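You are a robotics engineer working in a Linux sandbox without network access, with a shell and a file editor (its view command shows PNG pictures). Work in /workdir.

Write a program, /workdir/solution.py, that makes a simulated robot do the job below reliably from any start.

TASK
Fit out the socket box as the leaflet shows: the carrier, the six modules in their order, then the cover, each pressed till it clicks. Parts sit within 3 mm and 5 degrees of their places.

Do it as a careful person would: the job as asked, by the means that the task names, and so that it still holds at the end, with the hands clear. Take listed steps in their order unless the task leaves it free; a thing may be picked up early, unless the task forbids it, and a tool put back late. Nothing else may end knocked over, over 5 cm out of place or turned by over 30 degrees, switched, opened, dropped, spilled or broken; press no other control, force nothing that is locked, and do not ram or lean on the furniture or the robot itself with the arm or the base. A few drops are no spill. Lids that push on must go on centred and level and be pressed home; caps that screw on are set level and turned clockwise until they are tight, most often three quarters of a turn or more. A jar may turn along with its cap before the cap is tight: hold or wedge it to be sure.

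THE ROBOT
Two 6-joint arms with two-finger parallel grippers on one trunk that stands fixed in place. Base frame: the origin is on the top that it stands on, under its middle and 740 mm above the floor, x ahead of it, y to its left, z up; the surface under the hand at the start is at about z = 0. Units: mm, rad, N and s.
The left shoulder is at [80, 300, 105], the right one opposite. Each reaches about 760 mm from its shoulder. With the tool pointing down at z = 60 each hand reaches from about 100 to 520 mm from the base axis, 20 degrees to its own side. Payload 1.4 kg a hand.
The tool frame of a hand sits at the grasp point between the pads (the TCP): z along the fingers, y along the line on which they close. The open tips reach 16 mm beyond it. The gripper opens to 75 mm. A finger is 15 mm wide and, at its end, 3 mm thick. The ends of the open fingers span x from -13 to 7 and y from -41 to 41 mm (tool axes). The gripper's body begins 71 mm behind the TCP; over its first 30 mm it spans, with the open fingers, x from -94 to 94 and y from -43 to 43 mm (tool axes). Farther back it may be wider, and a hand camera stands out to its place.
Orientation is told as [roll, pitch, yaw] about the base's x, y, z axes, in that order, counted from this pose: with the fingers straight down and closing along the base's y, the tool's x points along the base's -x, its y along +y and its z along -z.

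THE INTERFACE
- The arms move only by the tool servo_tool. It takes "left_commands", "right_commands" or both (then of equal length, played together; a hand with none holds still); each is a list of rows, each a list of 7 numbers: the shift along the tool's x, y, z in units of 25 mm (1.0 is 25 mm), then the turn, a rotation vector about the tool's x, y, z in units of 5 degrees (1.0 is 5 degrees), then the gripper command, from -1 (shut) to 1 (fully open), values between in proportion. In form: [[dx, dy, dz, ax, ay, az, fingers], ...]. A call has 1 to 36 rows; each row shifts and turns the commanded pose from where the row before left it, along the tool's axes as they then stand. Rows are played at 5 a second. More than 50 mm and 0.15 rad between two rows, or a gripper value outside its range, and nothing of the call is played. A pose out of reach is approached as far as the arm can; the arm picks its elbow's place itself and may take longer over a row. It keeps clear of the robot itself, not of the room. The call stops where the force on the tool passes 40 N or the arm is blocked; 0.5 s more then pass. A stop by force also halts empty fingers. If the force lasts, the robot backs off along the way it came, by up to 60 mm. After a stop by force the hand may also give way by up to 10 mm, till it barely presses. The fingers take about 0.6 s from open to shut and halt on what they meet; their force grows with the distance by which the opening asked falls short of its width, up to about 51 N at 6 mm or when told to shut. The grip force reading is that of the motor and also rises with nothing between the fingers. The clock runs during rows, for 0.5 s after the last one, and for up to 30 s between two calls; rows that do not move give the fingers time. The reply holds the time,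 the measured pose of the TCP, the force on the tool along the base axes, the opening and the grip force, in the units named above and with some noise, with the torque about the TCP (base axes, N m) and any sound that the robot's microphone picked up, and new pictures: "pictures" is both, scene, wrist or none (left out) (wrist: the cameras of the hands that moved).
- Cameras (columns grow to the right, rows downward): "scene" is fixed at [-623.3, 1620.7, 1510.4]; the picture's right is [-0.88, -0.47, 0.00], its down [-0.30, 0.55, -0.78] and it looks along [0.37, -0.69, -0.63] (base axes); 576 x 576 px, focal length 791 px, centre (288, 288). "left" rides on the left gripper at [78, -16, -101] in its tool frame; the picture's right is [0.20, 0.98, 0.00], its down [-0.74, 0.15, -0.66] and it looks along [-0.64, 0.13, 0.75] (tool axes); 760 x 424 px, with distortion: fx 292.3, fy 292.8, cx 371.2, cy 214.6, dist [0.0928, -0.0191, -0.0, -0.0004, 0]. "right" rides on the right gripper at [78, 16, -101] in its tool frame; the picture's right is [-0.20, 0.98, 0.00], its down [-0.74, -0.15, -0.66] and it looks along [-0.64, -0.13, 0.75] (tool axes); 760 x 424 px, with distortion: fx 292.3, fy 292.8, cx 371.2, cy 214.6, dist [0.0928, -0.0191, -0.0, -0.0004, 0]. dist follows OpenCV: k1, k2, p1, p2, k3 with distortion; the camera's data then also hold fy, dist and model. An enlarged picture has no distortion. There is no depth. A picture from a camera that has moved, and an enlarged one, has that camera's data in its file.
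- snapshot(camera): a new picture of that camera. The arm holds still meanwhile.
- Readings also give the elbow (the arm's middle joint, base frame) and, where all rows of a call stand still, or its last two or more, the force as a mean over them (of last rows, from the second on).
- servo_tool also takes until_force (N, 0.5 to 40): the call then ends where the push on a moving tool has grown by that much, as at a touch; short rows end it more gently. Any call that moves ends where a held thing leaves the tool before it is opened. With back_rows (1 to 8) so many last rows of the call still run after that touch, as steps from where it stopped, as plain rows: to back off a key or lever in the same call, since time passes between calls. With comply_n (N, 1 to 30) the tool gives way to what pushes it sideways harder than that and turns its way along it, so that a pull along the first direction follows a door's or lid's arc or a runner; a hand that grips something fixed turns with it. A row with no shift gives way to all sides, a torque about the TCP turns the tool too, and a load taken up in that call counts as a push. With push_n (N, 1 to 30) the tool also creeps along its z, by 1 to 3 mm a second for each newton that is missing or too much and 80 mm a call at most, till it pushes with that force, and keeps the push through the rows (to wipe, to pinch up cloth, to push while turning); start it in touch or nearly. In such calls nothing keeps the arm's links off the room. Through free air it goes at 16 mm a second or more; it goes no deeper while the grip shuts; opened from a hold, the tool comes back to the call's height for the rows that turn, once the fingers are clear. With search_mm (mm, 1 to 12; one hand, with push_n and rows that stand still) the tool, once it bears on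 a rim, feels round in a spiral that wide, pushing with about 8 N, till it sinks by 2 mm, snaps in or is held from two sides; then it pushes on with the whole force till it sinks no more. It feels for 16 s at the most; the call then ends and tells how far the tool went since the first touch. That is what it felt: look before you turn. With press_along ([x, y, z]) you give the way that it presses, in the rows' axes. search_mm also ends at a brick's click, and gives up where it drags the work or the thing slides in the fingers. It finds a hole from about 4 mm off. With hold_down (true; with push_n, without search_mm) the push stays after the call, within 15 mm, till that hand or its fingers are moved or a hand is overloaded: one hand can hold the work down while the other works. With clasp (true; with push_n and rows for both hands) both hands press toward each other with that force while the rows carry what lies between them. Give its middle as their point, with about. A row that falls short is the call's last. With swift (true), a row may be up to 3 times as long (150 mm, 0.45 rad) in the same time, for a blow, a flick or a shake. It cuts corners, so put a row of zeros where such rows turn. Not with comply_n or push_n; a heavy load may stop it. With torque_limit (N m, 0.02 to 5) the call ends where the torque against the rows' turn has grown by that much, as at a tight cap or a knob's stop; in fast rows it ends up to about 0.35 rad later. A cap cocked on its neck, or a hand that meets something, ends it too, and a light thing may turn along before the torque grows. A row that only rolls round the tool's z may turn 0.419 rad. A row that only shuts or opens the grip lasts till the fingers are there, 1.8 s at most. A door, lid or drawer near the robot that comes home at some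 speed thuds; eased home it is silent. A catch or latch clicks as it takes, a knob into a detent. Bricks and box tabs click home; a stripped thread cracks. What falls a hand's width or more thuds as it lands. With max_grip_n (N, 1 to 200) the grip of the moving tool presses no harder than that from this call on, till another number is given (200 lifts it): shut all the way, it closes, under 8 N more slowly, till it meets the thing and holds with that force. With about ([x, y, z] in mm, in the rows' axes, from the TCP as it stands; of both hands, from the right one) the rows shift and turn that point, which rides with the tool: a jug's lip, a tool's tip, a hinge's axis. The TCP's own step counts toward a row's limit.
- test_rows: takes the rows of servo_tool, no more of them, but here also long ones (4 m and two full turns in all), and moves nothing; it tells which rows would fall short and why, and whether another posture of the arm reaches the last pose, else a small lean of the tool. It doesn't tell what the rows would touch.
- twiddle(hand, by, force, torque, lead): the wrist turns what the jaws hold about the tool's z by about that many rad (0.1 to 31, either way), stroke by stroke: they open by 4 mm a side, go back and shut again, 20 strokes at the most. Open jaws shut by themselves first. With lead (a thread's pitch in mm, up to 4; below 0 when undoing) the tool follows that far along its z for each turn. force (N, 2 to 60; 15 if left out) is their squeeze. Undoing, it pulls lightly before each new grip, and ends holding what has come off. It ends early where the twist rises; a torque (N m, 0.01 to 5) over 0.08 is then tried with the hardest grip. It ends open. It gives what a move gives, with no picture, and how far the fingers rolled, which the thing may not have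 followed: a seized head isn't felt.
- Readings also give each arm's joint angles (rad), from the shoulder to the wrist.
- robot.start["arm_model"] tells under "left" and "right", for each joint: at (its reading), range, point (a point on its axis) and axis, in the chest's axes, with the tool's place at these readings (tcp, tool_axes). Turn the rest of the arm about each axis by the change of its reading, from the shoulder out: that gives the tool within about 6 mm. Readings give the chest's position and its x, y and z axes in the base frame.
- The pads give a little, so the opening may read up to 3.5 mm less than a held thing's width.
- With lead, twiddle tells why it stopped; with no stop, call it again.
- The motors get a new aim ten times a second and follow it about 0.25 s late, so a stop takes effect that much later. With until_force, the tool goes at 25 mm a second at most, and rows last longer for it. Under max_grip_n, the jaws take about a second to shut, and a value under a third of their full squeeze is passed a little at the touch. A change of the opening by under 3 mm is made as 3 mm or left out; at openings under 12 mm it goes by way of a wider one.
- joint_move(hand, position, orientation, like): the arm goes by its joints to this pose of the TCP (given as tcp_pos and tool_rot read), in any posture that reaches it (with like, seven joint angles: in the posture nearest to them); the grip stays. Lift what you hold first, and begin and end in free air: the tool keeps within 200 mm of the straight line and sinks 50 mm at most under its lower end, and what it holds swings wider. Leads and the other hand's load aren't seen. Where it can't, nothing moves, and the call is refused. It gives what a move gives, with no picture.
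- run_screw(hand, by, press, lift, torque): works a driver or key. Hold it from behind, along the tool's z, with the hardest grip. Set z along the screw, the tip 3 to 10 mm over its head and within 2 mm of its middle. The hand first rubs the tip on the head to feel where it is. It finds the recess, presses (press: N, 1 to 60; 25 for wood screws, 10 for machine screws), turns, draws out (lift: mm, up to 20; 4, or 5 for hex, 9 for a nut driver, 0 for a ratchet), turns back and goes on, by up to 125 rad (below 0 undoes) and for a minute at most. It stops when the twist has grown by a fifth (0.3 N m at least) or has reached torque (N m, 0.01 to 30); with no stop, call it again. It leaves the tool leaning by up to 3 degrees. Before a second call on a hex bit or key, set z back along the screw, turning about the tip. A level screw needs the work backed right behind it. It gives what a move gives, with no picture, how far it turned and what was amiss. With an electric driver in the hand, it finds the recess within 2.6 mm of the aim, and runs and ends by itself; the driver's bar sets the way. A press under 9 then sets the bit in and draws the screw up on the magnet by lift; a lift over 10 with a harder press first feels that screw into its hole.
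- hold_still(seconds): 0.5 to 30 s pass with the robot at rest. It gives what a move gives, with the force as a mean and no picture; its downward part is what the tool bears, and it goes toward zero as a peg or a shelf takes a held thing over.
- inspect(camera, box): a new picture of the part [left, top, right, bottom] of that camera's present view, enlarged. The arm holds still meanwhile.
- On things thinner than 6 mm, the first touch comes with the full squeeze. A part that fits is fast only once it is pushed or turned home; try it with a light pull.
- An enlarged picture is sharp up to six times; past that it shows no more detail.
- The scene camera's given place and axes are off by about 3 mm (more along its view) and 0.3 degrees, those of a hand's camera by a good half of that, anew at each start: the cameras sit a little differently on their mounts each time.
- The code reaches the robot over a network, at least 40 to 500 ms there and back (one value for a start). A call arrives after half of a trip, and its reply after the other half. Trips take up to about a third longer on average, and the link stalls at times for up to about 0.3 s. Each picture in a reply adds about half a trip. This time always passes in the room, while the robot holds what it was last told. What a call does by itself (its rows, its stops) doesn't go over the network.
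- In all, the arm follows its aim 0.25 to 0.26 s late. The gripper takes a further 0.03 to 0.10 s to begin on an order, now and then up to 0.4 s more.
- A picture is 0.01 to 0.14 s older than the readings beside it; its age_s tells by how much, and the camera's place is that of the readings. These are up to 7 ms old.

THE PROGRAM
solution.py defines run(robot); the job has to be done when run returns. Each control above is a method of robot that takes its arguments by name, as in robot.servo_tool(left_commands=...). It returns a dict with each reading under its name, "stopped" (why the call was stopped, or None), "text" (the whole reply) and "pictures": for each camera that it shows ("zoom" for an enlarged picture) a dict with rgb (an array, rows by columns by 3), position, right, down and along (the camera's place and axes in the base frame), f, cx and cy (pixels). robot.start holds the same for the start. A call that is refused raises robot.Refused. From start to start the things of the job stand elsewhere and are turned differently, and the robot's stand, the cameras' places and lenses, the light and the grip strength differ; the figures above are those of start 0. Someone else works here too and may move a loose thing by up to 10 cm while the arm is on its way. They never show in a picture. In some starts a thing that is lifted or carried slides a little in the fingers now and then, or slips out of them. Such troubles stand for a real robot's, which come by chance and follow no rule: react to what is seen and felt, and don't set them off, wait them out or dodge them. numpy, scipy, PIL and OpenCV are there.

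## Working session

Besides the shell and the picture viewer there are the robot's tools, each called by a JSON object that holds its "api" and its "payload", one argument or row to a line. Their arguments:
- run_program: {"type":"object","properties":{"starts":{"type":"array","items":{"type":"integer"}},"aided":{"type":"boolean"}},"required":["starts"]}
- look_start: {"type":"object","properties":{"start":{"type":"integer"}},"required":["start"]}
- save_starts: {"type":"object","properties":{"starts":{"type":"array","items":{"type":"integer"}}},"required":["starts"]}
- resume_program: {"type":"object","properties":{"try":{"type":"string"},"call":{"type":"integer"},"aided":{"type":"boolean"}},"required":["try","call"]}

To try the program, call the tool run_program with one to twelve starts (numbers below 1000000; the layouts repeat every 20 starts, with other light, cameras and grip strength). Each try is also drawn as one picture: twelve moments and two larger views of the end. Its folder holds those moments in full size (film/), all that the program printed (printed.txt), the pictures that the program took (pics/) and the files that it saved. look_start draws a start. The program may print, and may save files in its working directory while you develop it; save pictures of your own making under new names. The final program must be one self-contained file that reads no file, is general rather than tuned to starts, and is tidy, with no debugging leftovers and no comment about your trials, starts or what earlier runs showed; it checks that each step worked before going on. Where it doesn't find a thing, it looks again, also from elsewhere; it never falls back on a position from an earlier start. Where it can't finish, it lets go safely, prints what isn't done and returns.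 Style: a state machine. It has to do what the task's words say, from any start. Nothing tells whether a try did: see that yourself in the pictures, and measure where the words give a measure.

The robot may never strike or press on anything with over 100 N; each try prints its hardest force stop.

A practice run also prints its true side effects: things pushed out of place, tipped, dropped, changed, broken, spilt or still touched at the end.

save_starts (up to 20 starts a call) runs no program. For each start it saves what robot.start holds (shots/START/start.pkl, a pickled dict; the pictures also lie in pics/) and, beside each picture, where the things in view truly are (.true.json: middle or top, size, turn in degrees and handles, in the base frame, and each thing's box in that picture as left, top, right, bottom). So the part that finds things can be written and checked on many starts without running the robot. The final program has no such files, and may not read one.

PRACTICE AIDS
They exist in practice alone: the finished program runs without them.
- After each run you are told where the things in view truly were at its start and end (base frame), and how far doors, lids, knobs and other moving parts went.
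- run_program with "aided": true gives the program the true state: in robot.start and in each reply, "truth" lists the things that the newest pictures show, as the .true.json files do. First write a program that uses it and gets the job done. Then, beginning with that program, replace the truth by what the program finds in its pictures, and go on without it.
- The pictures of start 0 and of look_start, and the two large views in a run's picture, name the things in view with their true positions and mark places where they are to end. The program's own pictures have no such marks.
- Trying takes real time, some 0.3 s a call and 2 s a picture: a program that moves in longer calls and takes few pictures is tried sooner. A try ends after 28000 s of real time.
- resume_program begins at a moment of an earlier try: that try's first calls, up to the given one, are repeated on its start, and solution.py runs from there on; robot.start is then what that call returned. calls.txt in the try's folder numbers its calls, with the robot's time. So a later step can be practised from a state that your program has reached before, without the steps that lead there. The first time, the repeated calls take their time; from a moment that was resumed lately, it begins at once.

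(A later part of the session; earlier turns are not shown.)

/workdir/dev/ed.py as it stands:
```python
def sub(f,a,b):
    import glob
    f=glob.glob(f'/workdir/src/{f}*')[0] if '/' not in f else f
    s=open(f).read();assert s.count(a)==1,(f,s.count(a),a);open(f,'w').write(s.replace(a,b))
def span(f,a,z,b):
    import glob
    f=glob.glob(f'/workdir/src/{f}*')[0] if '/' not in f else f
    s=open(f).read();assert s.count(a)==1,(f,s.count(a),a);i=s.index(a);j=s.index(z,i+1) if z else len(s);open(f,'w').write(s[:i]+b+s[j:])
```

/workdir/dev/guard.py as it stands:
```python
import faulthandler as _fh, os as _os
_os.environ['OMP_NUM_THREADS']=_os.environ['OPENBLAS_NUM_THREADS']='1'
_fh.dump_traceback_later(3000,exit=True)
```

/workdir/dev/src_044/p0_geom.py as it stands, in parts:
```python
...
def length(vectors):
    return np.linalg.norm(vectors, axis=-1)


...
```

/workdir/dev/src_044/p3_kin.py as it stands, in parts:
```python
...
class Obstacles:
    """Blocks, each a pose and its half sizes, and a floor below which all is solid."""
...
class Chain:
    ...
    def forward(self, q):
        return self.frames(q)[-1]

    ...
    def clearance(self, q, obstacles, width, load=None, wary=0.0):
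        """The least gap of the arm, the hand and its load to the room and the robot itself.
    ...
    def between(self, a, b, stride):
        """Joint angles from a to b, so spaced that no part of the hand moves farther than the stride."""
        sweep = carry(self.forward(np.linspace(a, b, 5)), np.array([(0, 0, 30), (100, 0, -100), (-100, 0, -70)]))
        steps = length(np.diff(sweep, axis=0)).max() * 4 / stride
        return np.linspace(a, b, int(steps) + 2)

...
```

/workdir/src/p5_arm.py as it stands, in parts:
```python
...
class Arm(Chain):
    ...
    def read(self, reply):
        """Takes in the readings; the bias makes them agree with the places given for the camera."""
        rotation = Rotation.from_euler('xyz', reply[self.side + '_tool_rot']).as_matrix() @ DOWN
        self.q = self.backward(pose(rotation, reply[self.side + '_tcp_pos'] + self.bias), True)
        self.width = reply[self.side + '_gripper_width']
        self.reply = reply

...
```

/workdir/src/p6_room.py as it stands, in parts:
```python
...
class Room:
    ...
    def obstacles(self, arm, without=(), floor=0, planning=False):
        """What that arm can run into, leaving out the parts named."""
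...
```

```bash
cd /workdir; cat src/p3*.py; cat final.sh build.sh
```

```text
# ---------------------------------------------------------------- the arms' geometry

# Joint angles here count from the pose with the upper arm upright and the rest pointing
# ahead, about z, y, y, y, z and x, and are alike for both arms.
SHOULDER, UPPER_ARM = np.array([20.0, 0, 105]), np.array([0, 0, 264.0])
FOREARM, WRIST = np.array([245.0, 0, 60]), np.array([74.0, 0, 0])
FLANGE = pose([[0, 0, 1], [0, 1, 0], [-1, 0, 0]], (166.3, 0, -44))
CAMERA = pose(turns(1, -41.05 * DEG) @ turns(2, 90 * DEG), (79.3, 0, -101.05))
JOINT_LOW = np.array([-2.58, -1.536, -1.16, -1.536, -1.4, -2.059])
JOINT_HIGH = np.array([2.58, 2.059, 1.484, 1.536, 1.4, 2.059])
FULL_OPEN, TIP, PAD = 75.0, 16.0, np.array([1.0, 0, 11])

# How far off an arm may be: its joints' zeros, their sag, the camera's mount, the arm's foot.
ARM_SPREADS = np.r_[0.015, 0.015, 0.015, 0.05, 0.05, 0.05, [0.005] * 3, [1.5] * 3, [0.003] * 3, [20] * 3, 0.01, 0.01, 0.001]

# Balls (x, z, radius) that fill a finger, and balls (x, y, z, radius) round the rest of the hand.
FINGER_BALLS = np.array([(5.5, 14.5, 1.5), (-3.5, 14.5, 1.5), (4, 4, 3), (-6, 4, 3), (-14, 4, 3),
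                         (3, -8, 5), (-12, -8, 5), (-25, -8, 5), (0, -24, 10), (-18, -24, 10),
                         (-35, -24, 10), (-2, -45, 14), (-28, -45, 14), (-54, -45, 14), (-84, -60, 13)])
HAND_BALLS = np.array([(-82, 30, -74, 17), (-82, -30, -74, 17), (0, 30, -72, 17), (0, -30, -72, 17),
                       (-80, 0, -92, 21), (-44, 0, -95, 36), (-44, 0, -130, 36), (-44, 0, -166, 48),
                       (20, 10, -115, 14), (50, 13, -115, 14), (84, 17, -108, 21)], float)

# Blocks for the camera's post and the arms' feet: as they show, and as the robot keeps clear of them.
POST = [(shift(z=55), np.array([50.0, 36, 55])), (shift(z=23), np.array([36.0, 50, 23])),
        (pose(turns(1, -17 * DEG), (-90, 0, 370)), np.array([30.0, 30, 300]))]
STANDS = POST + [(shift(60, side * 300, 5), np.array([40.0, 104, 10])) for side in (1, -1)]
TRUNK = POST + [(shift(60, side * 300, 28), np.array([42.0, 106, 28])) for side in (1, -1)]


def finger_hulls(width):
    """The corners of the two fingers, in tool axes."""
    outline = [(7, 16, 3), (-5, 16, 3), (8, -12, 8), (-34, -12, 8), (9, -45, 21), (9, -76, 21), (-94, -58, 21)]
    return [np.array([(x, side * (width / 2 + depth), z) for x, z, thick in outline for depth in (0, thick)])
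            for side in (1, -1)]


def body_hull():
    return (-42, 0, -86) + CORNERS * (52, 44, 15)


def to_segment(points, a, b):
    """Distances of points (n, k, 3) from the segments a to b (n, 3)."""
    way, offsets = (b - a)[:, None], points - a[:, None]
    share = np.clip((offsets * way).sum(-1) / (way * way).sum(-1), 0, 1)
    return length(offsets - share[..., None] * way)


class Obstacles:
    """Blocks, each a pose and its half sizes, and a floor below which all is solid."""

    def __init__(self, blocks, floor):
        self.blocks, self.floor = blocks, floor

    def gaps(self, points):
        """How far each point of each set lies from the floor or a block near it."""
        points = points.astype(np.float32)
        gaps, low, high = points[..., 2] - self.floor, points.min(1) - 90, points.max(1) + 90
        for placed, half in self.blocks:
            reach = np.abs(placed[:3, :3]) @ half
            near = ((placed[:3, 3] + reach > low) & (placed[:3, 3] - reach < high)).all(1)
            out = np.abs(carry(inverse(placed).astype(np.float32), points[near])) - np.float32(half)
            x, y, z = out[..., 0], out[..., 1], out[..., 2]
            outside = np.sqrt(np.maximum(x, 0) ** 2 + np.maximum(y, 0) ** 2 + np.maximum(z, 0) ** 2)
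            gaps[near] = np.minimum(gaps[near], outside + np.minimum(np.maximum(np.maximum(x, y), z), 0))
        return gaps


class Chain:
    """One arm's kinematics. The joints as read differ from the true ones by the calibration.

    Daring is how much of its usual margin to the robot's own body the arm may give up.
    """

    def __init__(self, side):
        self.side = side
        self.sign = 1 if side == 'left' else -1
        self.base = np.array([60.0, 300.0 * self.sign, 0.0])
        self.calibration = np.zeros(len(ARM_SPREADS))
        self.barred, self.daring = np.zeros((0, 6)), 0.0

    def frames(self, q):
        """The shoulder, elbow, wrist pitch and wrist points, the last link's axes and the tool."""
        heading = turns(2, q[..., 0])
        upper, fore, last = (heading @ turns(1, q[..., 1:k].sum(-1)) for k in (2, 3, 4))
        shoulder = self.base + heading @ SHOULDER
        elbow = shoulder + upper @ UPPER_ARM
        pitch = elbow + fore @ FOREARM
        wrist = pitch + last @ WRIST
        tool = pose(last @ turns(2, q[..., 4]) @ turns(0, q[..., 5]), wrist) @ FLANGE
        return shoulder, elbow, pitch, wrist, last, tool

    def forward(self, q):
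        return self.frames(q)[-1]

    def backward(self, tool, stretched=False):
        """The joints for a tool pose; where it is out of reach, not a number or else those of the stretched arm."""
        flange = tool @ inverse(FLANGE)
        wrist = flange[..., :3, 3] - self.base
        heading = np.arctan2(wrist[..., 1], wrist[..., 0])
        M = turns(2, -heading) @ flange[..., :3, :3]
        pitch = np.arctan2(-M[..., 2, 0], M[..., 0, 0])
        pitch = np.where(pitch < -np.pi / 2, pitch + 2 * np.pi, pitch)
        out = length(wrist[..., :2]) - SHOULDER[0] - WRIST[0] * np.cos(pitch)
        up = wrist[..., 2] - SHOULDER[2] + WRIST[0] * np.sin(pitch)
        a, b, c = UPPER_ARM[2], length(FOREARM), np.hypot(out, up)
        cosine = (a * a + c * c - b * b) / (2 * a * c)
        upper = np.arctan2(out, up) - np.arccos(np.where(np.abs(cosine) < 1, cosine, 1 if stretched else np.nan))
        fore = np.arctan2(out - a * np.sin(upper), up - a * np.cos(upper)) - np.arctan2(FOREARM[0], FOREARM[2])
        fore = np.where(fore < -np.pi, fore + 2 * np.pi, fore)
        return np.stack([heading, upper, fore - upper, pitch - fore, np.arcsin(np.clip(M[..., 1, 0], -1, 1)),
                         np.arctan2(-M[..., 1, 2], M[..., 1, 1])], -1)

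    def offsets(self, q, calibration):
        """True less read joint angles: a fixed part, and a sag that grows with the overhang."""
        shoulder, elbow, pitch, _, _, tool = self.frames(q)
        ahead = turns(2, q[..., 0])[..., 0]
        hand = carry(tool, np.array([-40.0, 0, -110]))
        levers = [((mass - joint) * ahead).sum(-1) / 250
                  for mass, joint in (((hand + pitch + elbow) / 3, shoulder), ((hand + pitch) / 2, elbow), (hand, pitch))]
        zero = np.zeros(q.shape[:-1])
        return calibration[:6] + np.stack([zero, *(c * v for c, v in zip(calibration[6:9], levers)), zero, zero], -1)

    def tool_at(self, q, calibration=None):
        """Where the tool truly is when the joints read q."""
        calibration = self.calibration if calibration is None else calibration
        footing = nudged(np.eye(4), calibration[15:], self.base)
        return footing @ self.forward(q + self.offsets(q, calibration))

    def joints_for(self, tool):
        """What the joints read when the tool truly is at that pose."""
        footing = nudged(np.eye(4), self.calibration[15:], self.base)
        q = self.backward(inverse(footing) @ tool)
        return q - self.offsets(q - self.offsets(q, self.calibration), self.calibration)

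    @staticmethod
    def slack(q):
        """The least angle left to a joint's limit."""
        return np.nan_to_num(np.minimum(q - JOINT_LOW, JOINT_HIGH - q).min(-1), nan=-1)

    def hand_balls(self, width, load=None):
        x, z, radius = FINGER_BALLS.T
        balls = [np.c_[x, side * (width / 2 + np.minimum(radius, 12)), z, radius] for side in (1, -1)]
        balls.append(HAND_BALLS * (1, -self.sign, 1, 1))
        return np.vstack(balls if load is None else balls + [load])

    def clearance(self, q, obstacles, width, load=None, wary=0.0):
        """The least gap of the arm, the hand and its load to the room and the robot itself.

        The warier, the less a gap counts that lies far from the fingertips. Postures near
        those that the arm could not take count as blocked.
        """
        shoulder, elbow, pitch, wrist, last, tool = self.frames(q + self.offsets(q, self.calibration))
        footing, hand = nudged(np.eye(4), self.calibration[15:], self.base), self.hand_balls(width, load)
        links = np.stack([wrist + 40 * last[..., 2], wrist + 75 * last[..., 2], pitch, 0.67 * pitch + 0.33 * elbow,
                          0.33 * pitch + 0.67 * elbow, elbow, (elbow + shoulder) / 2], 1)
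        points = carry(footing, np.concatenate([carry(tool, hand[:, :3]), links], 1))
        elbow, pitch, radii = carry(footing, elbow), carry(footing, pitch), np.r_[hand[:, 3], 46, 44, 48, 40, 40, 55, 50]
        own = Obstacles(TRUNK, -1000).gaps(points)
        bulky = np.nonzero((hand[:, 3] > 12) | (np.arange(len(hand)) >= 2 * len(FINGER_BALLS)))[0]
        camera = [2 * len(FINGER_BALLS) + len(HAND_BALLS) - 1]
        whole, foot = np.arange(len(hand)), np.broadcast_to(self.base, shoulder.shape)
        for balls, a, b, radius in ((bulky, shoulder, elbow, 40), (bulky, foot, shoulder, 53), (whole, foot, shoulder, 47),
                                    (camera, elbow, pitch, 24)):
            own[:, balls] = np.minimum(own[:, balls], to_segment(points[:, balls], a, b) - radius)
        gaps = np.minimum(obstacles.gaps(points), own + self.daring) - radii
        remote = np.r_[np.minimum(np.hypot(hand[:, 0], hand[:, 2] - TIP) / 150, 1), np.ones(7)]
        unlike = np.abs(q[:, None] - self.barred).max(2).min(1, initial=9)
        return np.minimum((gaps / (1 + wary * remote)).min(1), 150 * unlike - 9)

    def jacobian(self, q, point):
        """How a point of the tool shifts, and how the tool turns, with each joint (base axes)."""
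        tools = self.tool_at(np.vstack([q, q + 1e-4 * np.eye(6)]))
        spins = turn_of(tools[1:, :3, :3] @ tools[0, :3, :3].T)
        return np.c_[carry(tools[1:], point) - carry(tools[0], point), spins].T / 1e-4

    def between(self, a, b, stride):
        """Joint angles from a to b, so spaced that no part of the hand moves farther than the stride."""
        sweep = carry(self.forward(np.linspace(a, b, 5)), np.array([(0, 0, 30), (100, 0, -100), (-100, 0, -70)]))
        steps = length(np.diff(sweep, axis=0)).max() * 4 / stride
        return np.linspace(a, b, int(steps) + 2)

    def route(self, start, goal, obstacles, width, load, rng):
        """Joint angles to pass on a clear way from start to goal, or None."""
        ends = self.clearance(np.array([start, goal]), obstacles, width, load)
        tips = self.forward(np.array([start, goal]))[:, :3, 3]

        def shortfall(a, b, wanted):
            path = self.between(a, b, 14)
            away = length(self.forward(path)[:, None, :3, 3] - tips)
            needed = np.minimum(wanted, (ends - 2 + 0.12 * away).min(1))
            return (needed - self.clearance(path, obstacles, width, load)).max()

        def raised(q, amount):
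            lift = rng.uniform(0, 1, 3) * amount
            via = q + (0, -lift[0], lift[0] * rng.uniform(-0.5, 1.2) - 0.6 * lift[1], 0.6 * lift[1], 0, 0)
            return np.clip(via + rng.normal(size=6) * 0.25 * lift[2], JOINT_LOW + 0.08, JOINT_HIGH - 0.08)

        def withdrawn(q):
            """Joint angles with the hand raised and drawn toward the arm's foot."""
            tool = self.forward(q)
            way = rng.uniform(20, 120) * EZ + rng.uniform(0, 90) * unit((self.base - tool[:3, 3]) * (1, 1, 0))
            return np.clip(np.nan_to_num(self.backward(pose(position=way) @ tool) - q) + q, JOINT_LOW + 0.08, JOINT_HIGH - 0.08)

        for wanted, tries in ((25, 40), (15, 60), (7, 150), (4, 300)):
            if shortfall(start, goal, wanted) <= 0:
                return [goal]
            heads, tails = [start], [goal]
            for k in range(tries):
                amount, share = 0.25 + 1.0 * k / tries, rng.uniform(0, 0.6)
                head, tail = ((withdrawn(start), withdrawn(goal)) if k % 2 else
                              (raised(start + share * (goal - start), amount), raised(goal + share * (start - goal), amount)))
                if shortfall(start, head, wanted) <= 0:
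                    heads.append(head)
                    for via in tails[:1] + tails[:0:-1][:4]:
                        if shortfall(head, via, wanted) <= 0:
                            return [head, via, goal]
                if shortfall(tail, goal, wanted) <= 0:
                    tails.append(tail)
                    for via in heads[:1] + heads[:0:-1][:4]:
                        if shortfall(via, tail, wanted) <= 0:
                            return [via, tail, goal]
        return None


#!/bin/bash
cd /workdir; cat src/p*.py | python3 -c "
import sys,re
s=sys.stdin.read()
s=s.replace('    def note(self, *what):\n        pass\n\n','')
sys.stdout.write(re.sub(r'(?m)^ *self\.note\(.*\n','',s))" > solution.py; python3 -m py_compile solution.py
#!/bin/bash
cd /workdir; (cat dev/guard.py src/p*.py; for f in "$@"; do cat dev/$f; done) > solution.py; python3 -m py_compile solution.py
```

```bash
cd /workdir; grep -n "route(\|Obstacles(\|\.obstacles(" src/p*.py; sed -n '/def travel/,/^    def [a-z_]*(.*NOTHING/p' src/p5*.py | head -70; grep -n "def obstacles" -A28 src/p6*.py; cat dev/lib.py | head -60
```

```text
src/p3_kin.py:159:        own = Obstacles(TRUNK, -1000).gaps(points)
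src/p3_kin.py:183:    def route(self, start, goal, obstacles, width, load, rng):
src/p5_arm.py:100:                if len(batch) > 3 and self.clearance(batch, Obstacles([], -1000), FULL_OPEN).min() < 30 + self.daring:
src/p6_room.py:67:        return Obstacles(blocks, floor)
src/p7_plan.py:70:        obstacles = self.room.obstacles(arm, (self.part, *without), planning=True)
src/p7_plan.py:104:        gaps = Obstacles(self.room.standing_blocks((self.part, *without)), -1000).gaps(sights.reshape(len(cameras), -1, 3))
src/p7_plan.py:149:        own = Obstacles([(self.part.pose @ shift(*block[:3]), block[3:]) for block in shape.solid], -1000)
src/p7_plan.py:160:        standing = Obstacles(TRUNK + self.room.standing_blocks((part,)), -1000)
src/p8_job.py:28:        obstacles = self.room.obstacles(arm, floor=85 if self.room.box_lost else 45)
src/p8_job.py:29:        corners = arm.route(arm.q, goal, obstacles, max(arm.width, arm.opening), arm.load, self.rng)
src/p8_job.py:71:            merit[arm.clearance(joints, self.room.obstacles(arm, floor=60, planning=True), FULL_OPEN) < 25] = -9
src/p8_job.py:432:        obstacles, clutter = room.obstacles(arm, planning=True), Obstacles(room.standing_blocks(), -1000)
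58:    def obstacles(self, arm, without=(), floor=0, planning=False):
59-        """What that arm can run into, leaving out the parts named."""
60-        blocks = self.standing_blocks(without) + [(placed @ shift(*shape.centre), shape.half) for placed, shape in self.boards]
61-        other = self.arms[arm is self.arms[0]]
62-        shoulder, elbow, pitch, wrist, _, tool = other.frames(other.parked if planning else other.q)
63-        hand = carry(tool, other.hand_balls(FULL_OPEN)[:, :3])
64-        for points in (np.array([other.base, shoulder, elbow]), np.array([elbow, pitch, wrist]), hand):
65-            low, high = points.min(0) - 55, points.max(0) + 55
66-            blocks.append((shift(*(low + high) / 2), (high - low) / 2))
67-        return Obstacles(blocks, floor)
68-
69-    def level(self, points):
70-        """The height of the flat top under each point; not a number near an edge or off the known table."""
71-        flats = [(placed, shape.half[:2], BOARD_TOP) for placed, shape in self.boards] + [(self.leaflet, (210, 96), np.nan)]
72-        known = [carry(placed, CORNERS * (*half, 0)) for placed, half, _ in flats]
73-        known += [carry(placed, CORNERS * half) for placed, half in STANDS + self.box_blocks()]
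74-        sides = ConvexHull(np.vstack(known)[:, :2]).equations
75-        height = np.where((points[..., :2] @ sides[:, :2].T + sides[:, 2]).max(-1) < -10, 0.0, np.nan)
76-        for placed, half, top in flats:
77-            beyond = (np.abs(carry(inverse(placed), points)[..., :2]) - half).max(-1)
78-            height = np.where(beyond < -12, top, np.where(beyond < 12, np.nan, height))
79-        return height
80-
81-    def update_views(self, views):
82-        """Gives the hand cameras' views their poses by the newest calibration."""
83-        for view in views:
84-            if view.arm:
85-                view.camera = view.arm.tool_at(view.joints) @ view.arm.mount
86-
import os,glob,json,pickle,time,sys
os.environ['OMP_NUM_THREADS']=os.environ['OPENBLAS_NUM_THREADS']='1'
for _f in sorted(glob.glob('/workdir/src/p*.py')): exec(compile(open(_f).read(),_f,'exec'))
cv2.setNumThreads(1)
np.set_printoptions(precision=2,suppress=True,linewidth=190)
def tilt_of(T):return np.arccos(np.clip(T[2,2],-1,1))
LAY=[0,1,2,6,7,9,11,12,13,19]
def truth(s):
    T={}
    for c in('scene','left','right'):
        for t in json.load(open(f'/workdir/shots/{s%20}/pics/000_{c}.true.json'))['things']:
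            n=t['name'];T[n.split()[-1] if n in('socket box','socket strip leaflet') else n.split()[1]+'board' if 'board' in n else n.split()[0]]=t
    return T
def szooms(s): return dict(zip(['box','carrier','cover','board','leaflet'],sorted(glob.glob(f'/workdir/runs/008_start{s}/pics/*zoom.png'))))
def loadpic(f):
    p=json.load(open(f[:-4]+'.json'));p['rgb']=cv2.imread(f)[:,:,::-1].copy();return p
def loadpng(f): return View.of(loadpic(f))
def bgr(v,sc=1): return cv2.resize(np.clip(v.image[:,:,::-1],0,255).astype(np.uint8),None,fx=sc,fy=sc,interpolation=cv2.INTER_CUBIC if sc>=1 else cv2.INTER_AREA)
def draw(v,m,T,sc=1,im=None,col=(0,255,0)):
    if im is None: im=bgr(v,sc)
    X=inverse(v.camera)@T
    ok=~m.hides(m.points,inverse(X)[:3,3])
    for p,d in zip(m.points[ok],m.tangents[ok]):
        P=carry(X,np.array([p-d*.7,p+d*.7]))
        if P[0,2]<20:continue
        a,b=(v.project(P)+.5)*sc-.5
        if abs(a).max()<5000: cv2.line(im,tuple((a*16).astype(int)),tuple((b*16).astype(int)),col,1,cv2.LINE_AA,4)
    return im
def label(im,t,y=14): cv2.putText(im,t,(3,y),0,0.45,(0,0,0),3);cv2.putText(im,t,(3,y),0,0.45,(0,255,255),1);return im
def grid(ims,cols):
    h=max(i.shape[0] for i in ims);w=max(i.shape[1] for i in ims);m=np.zeros((-(-len(ims)//cols)*h,cols*w,3),np.uint8)
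    for k,i in enumerate(ims):m[k//cols*h:k//cols*h+i.shape[0],k%cols*w:k%cols*w+i.shape[1]]=i
    return m
def loadlog(run):
    L=[e for e in pickle.load(open(f'/workdir/runs/{run}/log.pkl','rb')) if 'pic' in e]
    for e in L:e['pic']['rgb']=cv2.imdecode(e['pic']['rgb'],1)
    return L
def bundle(make,D,obs,reaches,prior=(30,30,30,.2,.2,.2),quiet=False):
    """obs: [view,pose]; fits the dims in D"""
    D=dict(D);free=list(D);n=len(free)
    for reach in reaches:
        m=make(**D);dP=[]
        cnt=None
        ends=lambda m:np.array(m.lines)
        E0=ends(m);sp=None
        # per-point line index and fraction
        li=[];fr=[];k=0
        for j,(a,b) in enumerate(m.lines):
            c=1
            t=(m.points[k]-a)@(b-a)/((b-a)@(b-a));c=int(round(.5/t))
            li+=[j]*c;fr+=[(i+.5)/c for i in range(c)];k+=c
        li=np.array(li);fr=np.array(fr)[:,None]
        for k in free:
            dE=(ends(make(**{**D,k:D[k]+.001}))-E0)/.001;dP.append(dE[li,0]*(1-fr)+dE[li,1]*fr)
        dP=np.array(dP);A=np.eye(n)*.3;b=np.zeros(n);sc=[]
        for o in obs:
            f=Fit(o[0],m,o[1],prior,[reach,reach],False);o[1]=f.pose;sc.append(f.edges)
            r,Jp=f.misses();Jd=(dP[:,f.index]*Jp[:,:3]).sum(2).T
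            s=max(reach/o[0].grain(f.pose[:3,3]),.9);w=np.sqrt(f.strength/(1+(r/(.7*s))**2))/s
            Jp=np.vstack([Jp*w[:,None],np.diag(1/np.array(prior))]);Jd=np.vstack([Jd*w[:,None],np.zeros((6,n))]);r=np.r_[r*w,np.zeros(6)]
```

```bash
cd /workdir; sed -n 1,75p src/p8_job.py; grep -n "def ck" -A25 dev/lib.py
```

```text
# ---------------------------------------------------------------- the job

class Job:
    """The state machine. Each state does one step, checks it and returns the next state."""

    ASIDES = [(0, 0), (0, 0), (1.3, 0), (-1.3, 0), (0, 1.5), (0, -1.5), (2.5, 0), (-2.5, 0)]

    def __init__(self, robot):
        self.robot, self.rng = robot, np.random.default_rng(0)
        self.arms = [Arm(robot, 'left'), Arm(robot, 'right')]
        self.room = Room(self.arms)
        self.arm = self.part = self.plan = self.choice = self.place = None
        self.first_views, self.along = None, 2
        self.surveys = self.searches = self.taps = self.jams_in_hold = 0

    # ------------------------------------------------------------ getting about

    def travel(self, arm, goal):
        """Takes the arm to these joint angles by a clear way, with the other arm out of the way."""
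        self.park(self.arms[arm is self.arms[0]])
        self.move(arm, goal)

    def move(self, arm, goal):
        if arm.slack(goal) < -0.01:
            raise Interrupted('a pose is out of reach')
        if not arm.in_step:
            arm.get_in_step()
        obstacles = self.room.obstacles(arm, floor=85 if self.room.box_lost else 45)
        corners = arm.route(arm.q, goal, obstacles, max(arm.width, arm.opening), arm.load, self.rng)
        if corners is None:
            raise Interrupted('no clear way')
        arm.go(corners)

    def park(self, arm):
        if np.abs(arm.parked - arm.q).max() > 0.15:
            self.move(arm, arm.parked)
            arm.in_step = False

    def sweep(self, arm):
        """Pictures of all that lies within the arm's reach."""
        views = []
        if arm.held is None:
            arm.set_fingers(0)
        for reach, height, lean, headings in ((190, 200, 14, (-55, -15, 25, 60)), (290, 215, 22, (50, 17, -17, -50))):
            for heading in headings:
                self.travel(arm, arm.outlook(heading * DEG, reach, height, lean * DEG))
                views.append(self.without_load(arm.look()))
        return views

    @staticmethod
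    def without_load(view):
        arm = view.arm
        if arm.held:
            view.block(arm.held.shape.hulls(arm.tool @ inverse(arm.grasp)), 1.5)
        return view

    def viewpoints(self, arm, shape, placed, count, nearest, farthest):
        """Joint angles from which the camera sees much of a shape, as unlike each other as may be."""
        rng, n, middle = self.rng, 3000, carry(placed, shape.centre)
        rotations = (turns(0, rng.uniform(-0.6, 0.6, n)) @ turns(1, rng.uniform(-0.6, 0.6, n))
                     @ turns(2, rng.uniform(-np.pi, np.pi, n)) @ DOWN)
        rays = unit(arm.lens.rays(np.c_[rng.uniform(200, 560, n), rng.uniform(70, 170, n)])) @ arm.mount[:3, :3].T
        offsets = rays * rng.uniform(nearest, farthest, (n, 1)) + arm.mount[:3, 3]
        joints = arm.joints_for(pose(rotations, middle - (rotations @ offsets[..., None])[..., 0]))
        joints, chosen = joints[arm.slack(joints) > 0.12], []
        if len(joints):
            cameras = arm.tool_at(joints) @ arm.mount
            sights = cameras[:, :3, 3] - middle
            shown = arm.lens.shows(arm.lens.project(carry(inverse(cameras) @ placed, shape.points[::8]))).mean(1)
            merit = shown - length(sights) / 900 + np.minimum(unit(sights)[:, 2], 0.8)
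            merit[arm.clearance(joints, self.room.obstacles(arm, floor=60, planning=True), FULL_OPEN) < 25] = -9
            traits = joints if count > 3 else 2 * unit(sights)
            for _ in range(count):
                novelty = np.min([length(traits - traits[k]) for k in chosen], axis=0) if chosen else 0
                best = np.argmax(merit + 0.35 * np.minimum(novelty, 1.2))
98:def ck(run,n):
99-    job=pickle.load(open(f'/workdir/runs/{run}/ck{n}.pkl','rb'))[0]
100-    for p in job.room.parts:
101-        for k,v in dict(in_doubt=False,failed_grasps=[],moves=0).items():p.__dict__.setdefault(k,v)
102-    for a in job.arms:a.__dict__.setdefault('barred',np.zeros((0,6)));a.daring=float(os.environ.get('DARE',0))
103-    return job
104-def alllog(runs,tags,f=lambda e:True):
105-    out=[]
106-    for r in runs:
107-        for d in sorted(glob.glob(f'/workdir/runs/{r}*')):
108-            if not os.path.exists(d+'/log.pkl'):continue
109-            for e in pickle.load(open(d+'/log.pkl','rb')):
110-                if e['tag'] in tags and f(e):e['run']=d.split('/')[-1];e['packed']=e.pop('views',[]);out.append(e)
111-    return out
112-def opened(e):e=dict(e);e['views']=[unpack(v) for v in e['packed']];return e
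```

```bash
cd /workdir; cp -r src dev/src_055; python3 - <<'E'
exec(open('/workdir/dev/ed.py').read())
sub('p3','''        """Joint angles to pass on a clear way from start to goal, or None."""
        ends = self.clearance(np.array([start, goal]), obstacles, width, load)
        tips = self.forward(np.array([start, goal]))[:, :3, 3]

        def shortfall(a, b, wanted):
            path = self.between(a, b, 14)
            away = length(self.forward(path)[:, None, :3, 3] - tips)
            needed = np.minimum(wanted, (ends - 2 + 0.12 * away).min(1))
            return (needed - self.clearance(path, obstacles, width, load)).max()
''','''        """Joint angles to pass on a clear way from start to goal, or None.

        Near its ends the way may be as tight as they are. An end below the raised floor
        is no reason to come closer to the blocks.
        """
        ends = np.array([start, goal])
        tips = self.forward(ends)[:, :3, 3]
        demands = [(things, most, self.clearance(ends, things, width, load))
                   for things, most in ((obstacles, np.inf), (Obstacles(obstacles.blocks, 0), 4))]

        def is_clear(a, b, wanted):
            path = self.between(a, b, 14)
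            away = length(self.forward(path)[:, None, :3, 3] - tips)
            return all((self.clearance(path, things, width, load)
                        >= np.minimum(min(wanted, most), (at_ends - 2 + 0.12 * away).min(1))).all()
                       for things, most, at_ends in demands)
''')
import re
f=[x for x in __import__('glob').glob('/workdir/src/p3*.py')][0]
s=open(f).read()
s=re.sub(r'shortfall\(([a-z]+, [a-z]+), wanted\) <= 0',r'is_clear(\1, wanted)',s)
open(f,'w').write(s)
E
grep -n "shortfall\|is_clear" src/*.py dev/hooks.py dev/x*.py; ls runs | tail -22; ls runs/055*; grep -n "log(\|'tag'" dev/hooks.py | head -20
```

```text
src/p3_kin.py:194:        def is_clear(a, b, wanted):
src/p3_kin.py:213:            if is_clear(start, goal, wanted):
src/p3_kin.py:220:                if is_clear(start, head, wanted):
src/p3_kin.py:223:                        if is_clear(head, via, wanted):
src/p3_kin.py:225:                if is_clear(tail, goal, wanted):
src/p3_kin.py:228:                        if is_clear(via, tail, wanted):
src/p5_arm.py:101:                    self.heed_shortfall(self.call('test_rows', **rows), batch)
src/p5_arm.py:105:                self.heed_shortfall(self.reply, batch)
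src/p5_arm.py:111:    def heed_shortfall(self, reply, aims):
045_start159
045_start160
045_start162
045_start166
046_start0
046_start12
046_start14
046_start17
046_start19
046_start3
046_start5
046_start9
047_start17
048_start17
049_start3
050_start9
051_start14
052_start157
052_start160
053_start157
054_start160
055_start157
calls.txt
ck134.pkl
ck177.pkl
ck193.pkl
ck203.pkl
ck228.pkl
ck243.pkl
ck245.pkl
ck252.pkl
ck269.pkl
ck279.pkl
ck284.pkl
ck285.pkl
ck289.pkl
ck302.pkl
ck308.pkl
ck333.pkl
ck334.pkl
film
film.png
log.pkl
log.txt
pics
printed.txt
solution.py
```

```bash
cd /workdir; sed -n 75,330p src/p8_job.py
```

```text
                best = np.argmax(merit + 0.35 * np.minimum(novelty, 1.2))
                if merit[best] > -9:
                    chosen.append(best)
                    merit[best] = -9
        return sorted(joints[chosen], key=lambda q: q[5])

    def look_round(self):
        """Pictures of the box and of the table's back from new places."""
        views, shape = [], self.room.box_shape
        for arm in self.arms:
            for placed, count in (self.room.box, 3), (shift(20, arm.sign * 150), 1), (shift(20, arm.sign * 480), 1):
                for goal in self.viewpoints(arm, shape, placed, count, 250, 400):
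                    self.travel(arm, goal)
                    views.append(arm.look())
        return views

    # ------------------------------------------------------------ looking

    def scene_view(self, middle, half):
        wide = View.of(self.robot.start['pictures']['scene'])
        box = frame_round(wide.pixels(middle + CORNERS * half), wide.size)
        return View.of(self.robot.inspect(camera='scene', box=box)['pictures']['zoom'])

    def locate_box(self, views):
        """Finds the box anywhere in the views."""
        shape, best = self.room.assembly(), None
        for view in best_views(views, shape, shift(270, 50), 9):
            best = best_of([best, find_box(view, shape)])
            if best.edges > 0.6 and best.seen > 0.6:
                break
        if best is None or best.edges < 0.45:
            raise Interrupted('the box is not in sight')
        self.room.box = right_way_round(views, shape, flat_pose(*best.pose[:2, 3], 0, yaw_of(best.pose)))

    def calibrate(self, views):
        """Calibrates the arms on the box, from the views given and from more that are taken for it."""
        room, shape = self.room, self.room.box_shape
        calibration = Calibration(self.arms, room.box)

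        def sight(view):
            known = sum(sighting[0] is view.arm for sighting in calibration.sightings) > 1
            room.update_views([view])
            fit = seek_widely(view, shape, room.box, 30 if known else 70, (3 if known else 7) * DEG, self.rng)
            good = fit.edges > max(0.63 - 0.03 * self.surveys, 0.5) and fit.seen > 0.4
            self.note('sight', good, fit)
            if good:
                calibration.add(fit)
                calibration.solve()
                room.box = calibration.box
            return good

        for arm in self.arms:
            for view in best_views([view for view in views if view.arm is arm], shape, room.box, 4):
                sight(view)
        for arm in self.arms:
            failures = 0
            for goal in self.viewpoints(arm, shape, room.box, 8, 200, 420):
                self.travel(arm, goal)
                failures += not sight(arm.look_at(carry(room.box, shape.corners)))
                if failures > 2:
                    raise Interrupted('the box is not where it was')
        room.update_views(views)
        room.box_height = room.box[2, 3]

    def study(self, part, guesses):
        """Looks closely at these places from two sides, till one surely shows the part; notes its likeliest pose, if any."""
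        room, shape, best = self.room, part.shape, (0.42, None)
        for guess in guesses:
            middle, views = carry(guess, shape.centre), []
            for arm in sorted(self.arms, key=lambda arm: length(arm.base - middle)):
                for goal in [] if views or arm.held else self.viewpoints(arm, shape, guess, 2, 190, 400):
                    self.travel(arm, goal)
                    views.append(arm.look_at(middle + (carry(guess, shape.corners) - middle) * (1.2 if part.frame else 1.7)))
            merit, placed = recognise(views, part, guess, lambda at: room.has_room_for(part, at)) if views else (0, None)
            self.note('study', part, merit, placed, views, guess)
            if merit > best[0] and (not room.over_box(part, placed) or part.lifted and merit > 0.5):
                best = merit, placed
                if merit > 0.55 or not (part.frame and part.lifted):
                    break
        part.pose, part.in_doubt = best[1], False

    def note(self, *what):
        pass

    def find_parts(self, views):
        """Finds each loose part that is no longer where it was seen, on the table or else on the box."""
        room = self.room
        for part in room.loose:
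            fits = [track(view, part.shape, part.pose, 8, 0, (3, 3, 2, 0.02, 0.02, 0.05))
                    for view in best_views(views, part.shape, part.pose, 3)]
            if max((fit.score for fit in fits), default=0) < 0.45:
                self.study(part, [part.pose])
        for part in sorted(room.missing, key=lambda part: (not part.frame, part.paint in ('white', 'dark'), part.paint == 'dark')):
            taken = [other.middle for other in room.parts if other.pose is not None and not other.frame and not part.frame]
            guesses = candidates(self.top_maps(views, part), part, taken + part.shunned)
            self.study(part, islice((guess for guess in guesses if part.lifted or not room.over_box(part, guess)), 6))
            part.shunned = []

    def top_maps(self, views, part):
        """Maps to seek a part in: of the table, of what is new on it and, if it may have fallen there, on the box."""
        room = self.room
        yield TopMap(room.masked(views, True), 23)
        heights = (23, 40, RIM + part.entry / 2 + 8 * (part is room.parts[-1]))
        for height in heights[:3 if part.lifted else 1 if self.first_views else 0]:
            yield TopMap(room.masked(views, False), height, self.first_views)

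    def watch(self, arm, part, rises=(0,)):
        """Fits a loose part anew from where the hand is; it may lie higher than thought by one of the rises."""
        view = arm.look_at(part.middle + (carry(part.pose, part.shape.corners) - part.middle) * (1.1 if part.frame else 1.5))
        self.room.block_nearer(view, part)
        view.screens = [(self.room.assembly(), self.room.box)]

        def fit_near(placed):
            return track(view, part.shape, placed, 12, (3 if part.frame else 10) * DEG, (8, 8, 3, 0.05, 0.05, 0.15))

        fit = max((fit_near(shift(z=rise) @ part.pose) for rise in rises), key=lambda fit: fit.merit)
        for placed in [fit.pose @ shift(along) for along in (PITCH, -PITCH) if part.frame and fit.merit < 0.65]:
            other = fit_near(placed)
            fit = other if other.merit > fit.merit + 0.1 else fit
        self.note('watch', part, fit.merit, fit.pose, [view], part.pose)
        if fit.edges * (0.65 + 0.35 * fit.paint) < 0.5 or fit.seen < 0.15:
            part.in_doubt = True
            raise Interrupted(f'the {part.name} is not as it was')
        part.pose = fit.pose @ QUARTER_TURN if pins_across([view], part, fit.pose) else fit.pose

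    def check_hold(self, arm, doubt=0.0):
        """Checks that the part is still in the fingers, and sees how it sits there.

        Against a cluttered ground, a new fit has to beat the old one by the doubt.
        """
        part = arm.held
        if arm.emptied:
            raise Interrupted(f'the {part.name} is not in the fingers')
        view = arm.look_at(carry(arm.tool @ inverse(arm.grasp), part.shape.corners + CORNERS * 8))
        view.blocked, view.screens = view.behind_fingers, [(self.room.assembly(), self.room.box)]
        steady, fit = in_fingers(view, part, arm.tool, arm.grasp)
        self.note('hold', part, fit.merit, fit.pose, [view], steady.pose, steady.merit)
        if fit.edges > 0.4 and fit.merit > steady.merit * (1 + doubt) - 0.02:
            arm.grasp = inverse(fit.pose) @ arm.tool
            if pins_across([view], part, fit.pose):
                arm.grasp = QUARTER_TURN @ arm.grasp
                raise Interrupted(f'the {part.name} is held crosswise')

    def watch_box(self, arm, along=2.0, covered=None):
        """Fits the box anew from where the hand is; its place along its length is known to within that much."""
        room, shape = self.room, self.room.assembly()
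        view = self.without_load(arm.look_at(carry(room.box, shape.corners)))
        if covered:
            view.block(covered.shape.hulls(covered.pose), 2)
        level = flat_pose(*room.box[:2, 3], room.box_height, yaw_of(room.box))
        sigmas, last = (along, 2, 1, 0.002, 0.002, 0.01), shift(z=room.box[2, 3] - room.box_height) @ level
        fit = track(view, shape, level, 8 if along > 1 else 0, 1.5 * DEG, sigmas, level)
        for aside in (0, 2.5, -2.5) if fit.edges < 0.62 else ():
            other = track(view, shape, last @ shift(y=aside), 0, 0, sigmas, level)
            fit = other if other.edges > fit.edges + 0.04 else fit
        self.note('box', self.part or room.parts[0], fit.edges, fit.pose, [view], room.box)
        if fit.edges < 0.4 or fit.seen < 0.08:
            room.box_lost = True
            raise Interrupted('the box is not where it was')
        room.box = fit.pose

    # ------------------------------------------------------------ states

    def survey(self):
        """Looks over the table, finds the box, calibrates the arms on it and finds the rest."""
        room, views = self.room, []
        self.surveys += 1
        for arm in self.arms:
            arm.calibration = np.zeros(len(ARM_SPREADS))
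            self.park(arm)
        scene = [self.scene_view((270, 50, 30), (140, 210, 0)), self.scene_view((540, 80, 130), (60, 350, 130))]
        table = np.array(list(product(range(120, 400, 10), range(-450, 450, 10), [0.0])))
        for arm in self.arms:
            own = self.sweep(arm)
            arm.tint = np.median(np.vstack([sample(view.image, view.pixels(table))[
                view.shows(view.pixels(table)) & (length(table - view.camera[:3, 3]) < 450)] for view in own]), axis=0)
            for view in own:
                view.balance(arm.tint)
            views += own
        self.locate_box(views + scene[:1])
        self.calibrate(views)
        room.leaflet = find_leaflet(views + scene[1:], room.leaflet_shape)
        if room.leaflet is None:
            raise Interrupted('the leaflet is not in sight')
        self.find_parts(views)
        room.find_boards(room.masked(views, True))
        self.note('survey', views)
        self.first_views = views
        return self.choose

    def search(self):
        """Looks for the box and the parts again."""
        room = self.room
        views = [view for arm in self.arms for view in self.sweep(arm)]
        shape = room.assembly()
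        fits = [track(view, shape, room.box, 8, 0, (3, 3, 2, 0.003, 0.003, 0.01)) for view in best_views(views, shape, room.box, 3)]
        if room.box_lost or max((fit.edges for fit in fits), default=0) < 0.5:
            self.locate_box(views)
            room.box_lost = False
            for arm in self.arms:
                for goal in self.viewpoints(arm, shape, room.box, 1, 200, 420):
                    self.travel(arm, goal)
                    self.watch_box(arm)
        if not any(arm.held for arm in self.arms):
            self.find_parts(views + (self.look_round() if self.searches else []))
            self.searches = self.searches + 1 if room.missing else 0
            if room.missing:
                raise Interrupted(f'the {room.missing[0].name} is not in sight')
        return self.choose

    def choose(self):
        """Picks the next part, or one that is in its way, and the arm and grasp to take it with."""
        room, part = self.room, self.room.next_part
        if part is None:
            return None
        if room.box_lost:
            return self.search
        for arm in self.arms:
            if arm.held:
                self.arm, self.part, self.plan = arm, arm.held, Plan(room, arm.held)
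                return self.carry
        if any(other.in_doubt for other in room.loose):
            return self.recheck
        if part.pose is None or room.missing and self.searches < 2:
            return self.search
        for daring in 0.0, 9.0:
            for arm in self.arms:
                arm.daring = daring
            plan = self.way_to(part)
            costs = plan.choices()
            if costs.min() < 25:
                break
        if costs.min() > 40:
            plan = min(plan, plan.with_nips(), key=lambda plan: plan.choices().min())
            costs = plan.choices()
        if costs.min() == np.inf:
            part.in_doubt = True
            raise Interrupted(f'the {part.name} is out of reach')
        side, self.choice = np.unravel_index(costs.argmin(), costs.shape)
        self.arm, self.part, self.plan = self.arms[side], plan.part, plan
        self.note('choice', costs.min())
        return self.pick

    def way_to(self, part):
        """The plan for a part, or for a neighbour that had better be moved out of its way first."""
        plan = Plan(self.room, part)
        cost = plan.choices().min()
        near = sorted(self.room.loose, key=lambda other: length(other.middle - part.middle))[1:4]
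        for group in [[other] for other in near] + [near]:
            if cost > 20 + plan.choices(group).min():
                clearing = min((Plan(self.room, other) for other in group), key=lambda other: other.choices().min())
                if clearing.choices().min() < min(cost, 60):
                    return clearing
        return plan

    def recheck(self):
```

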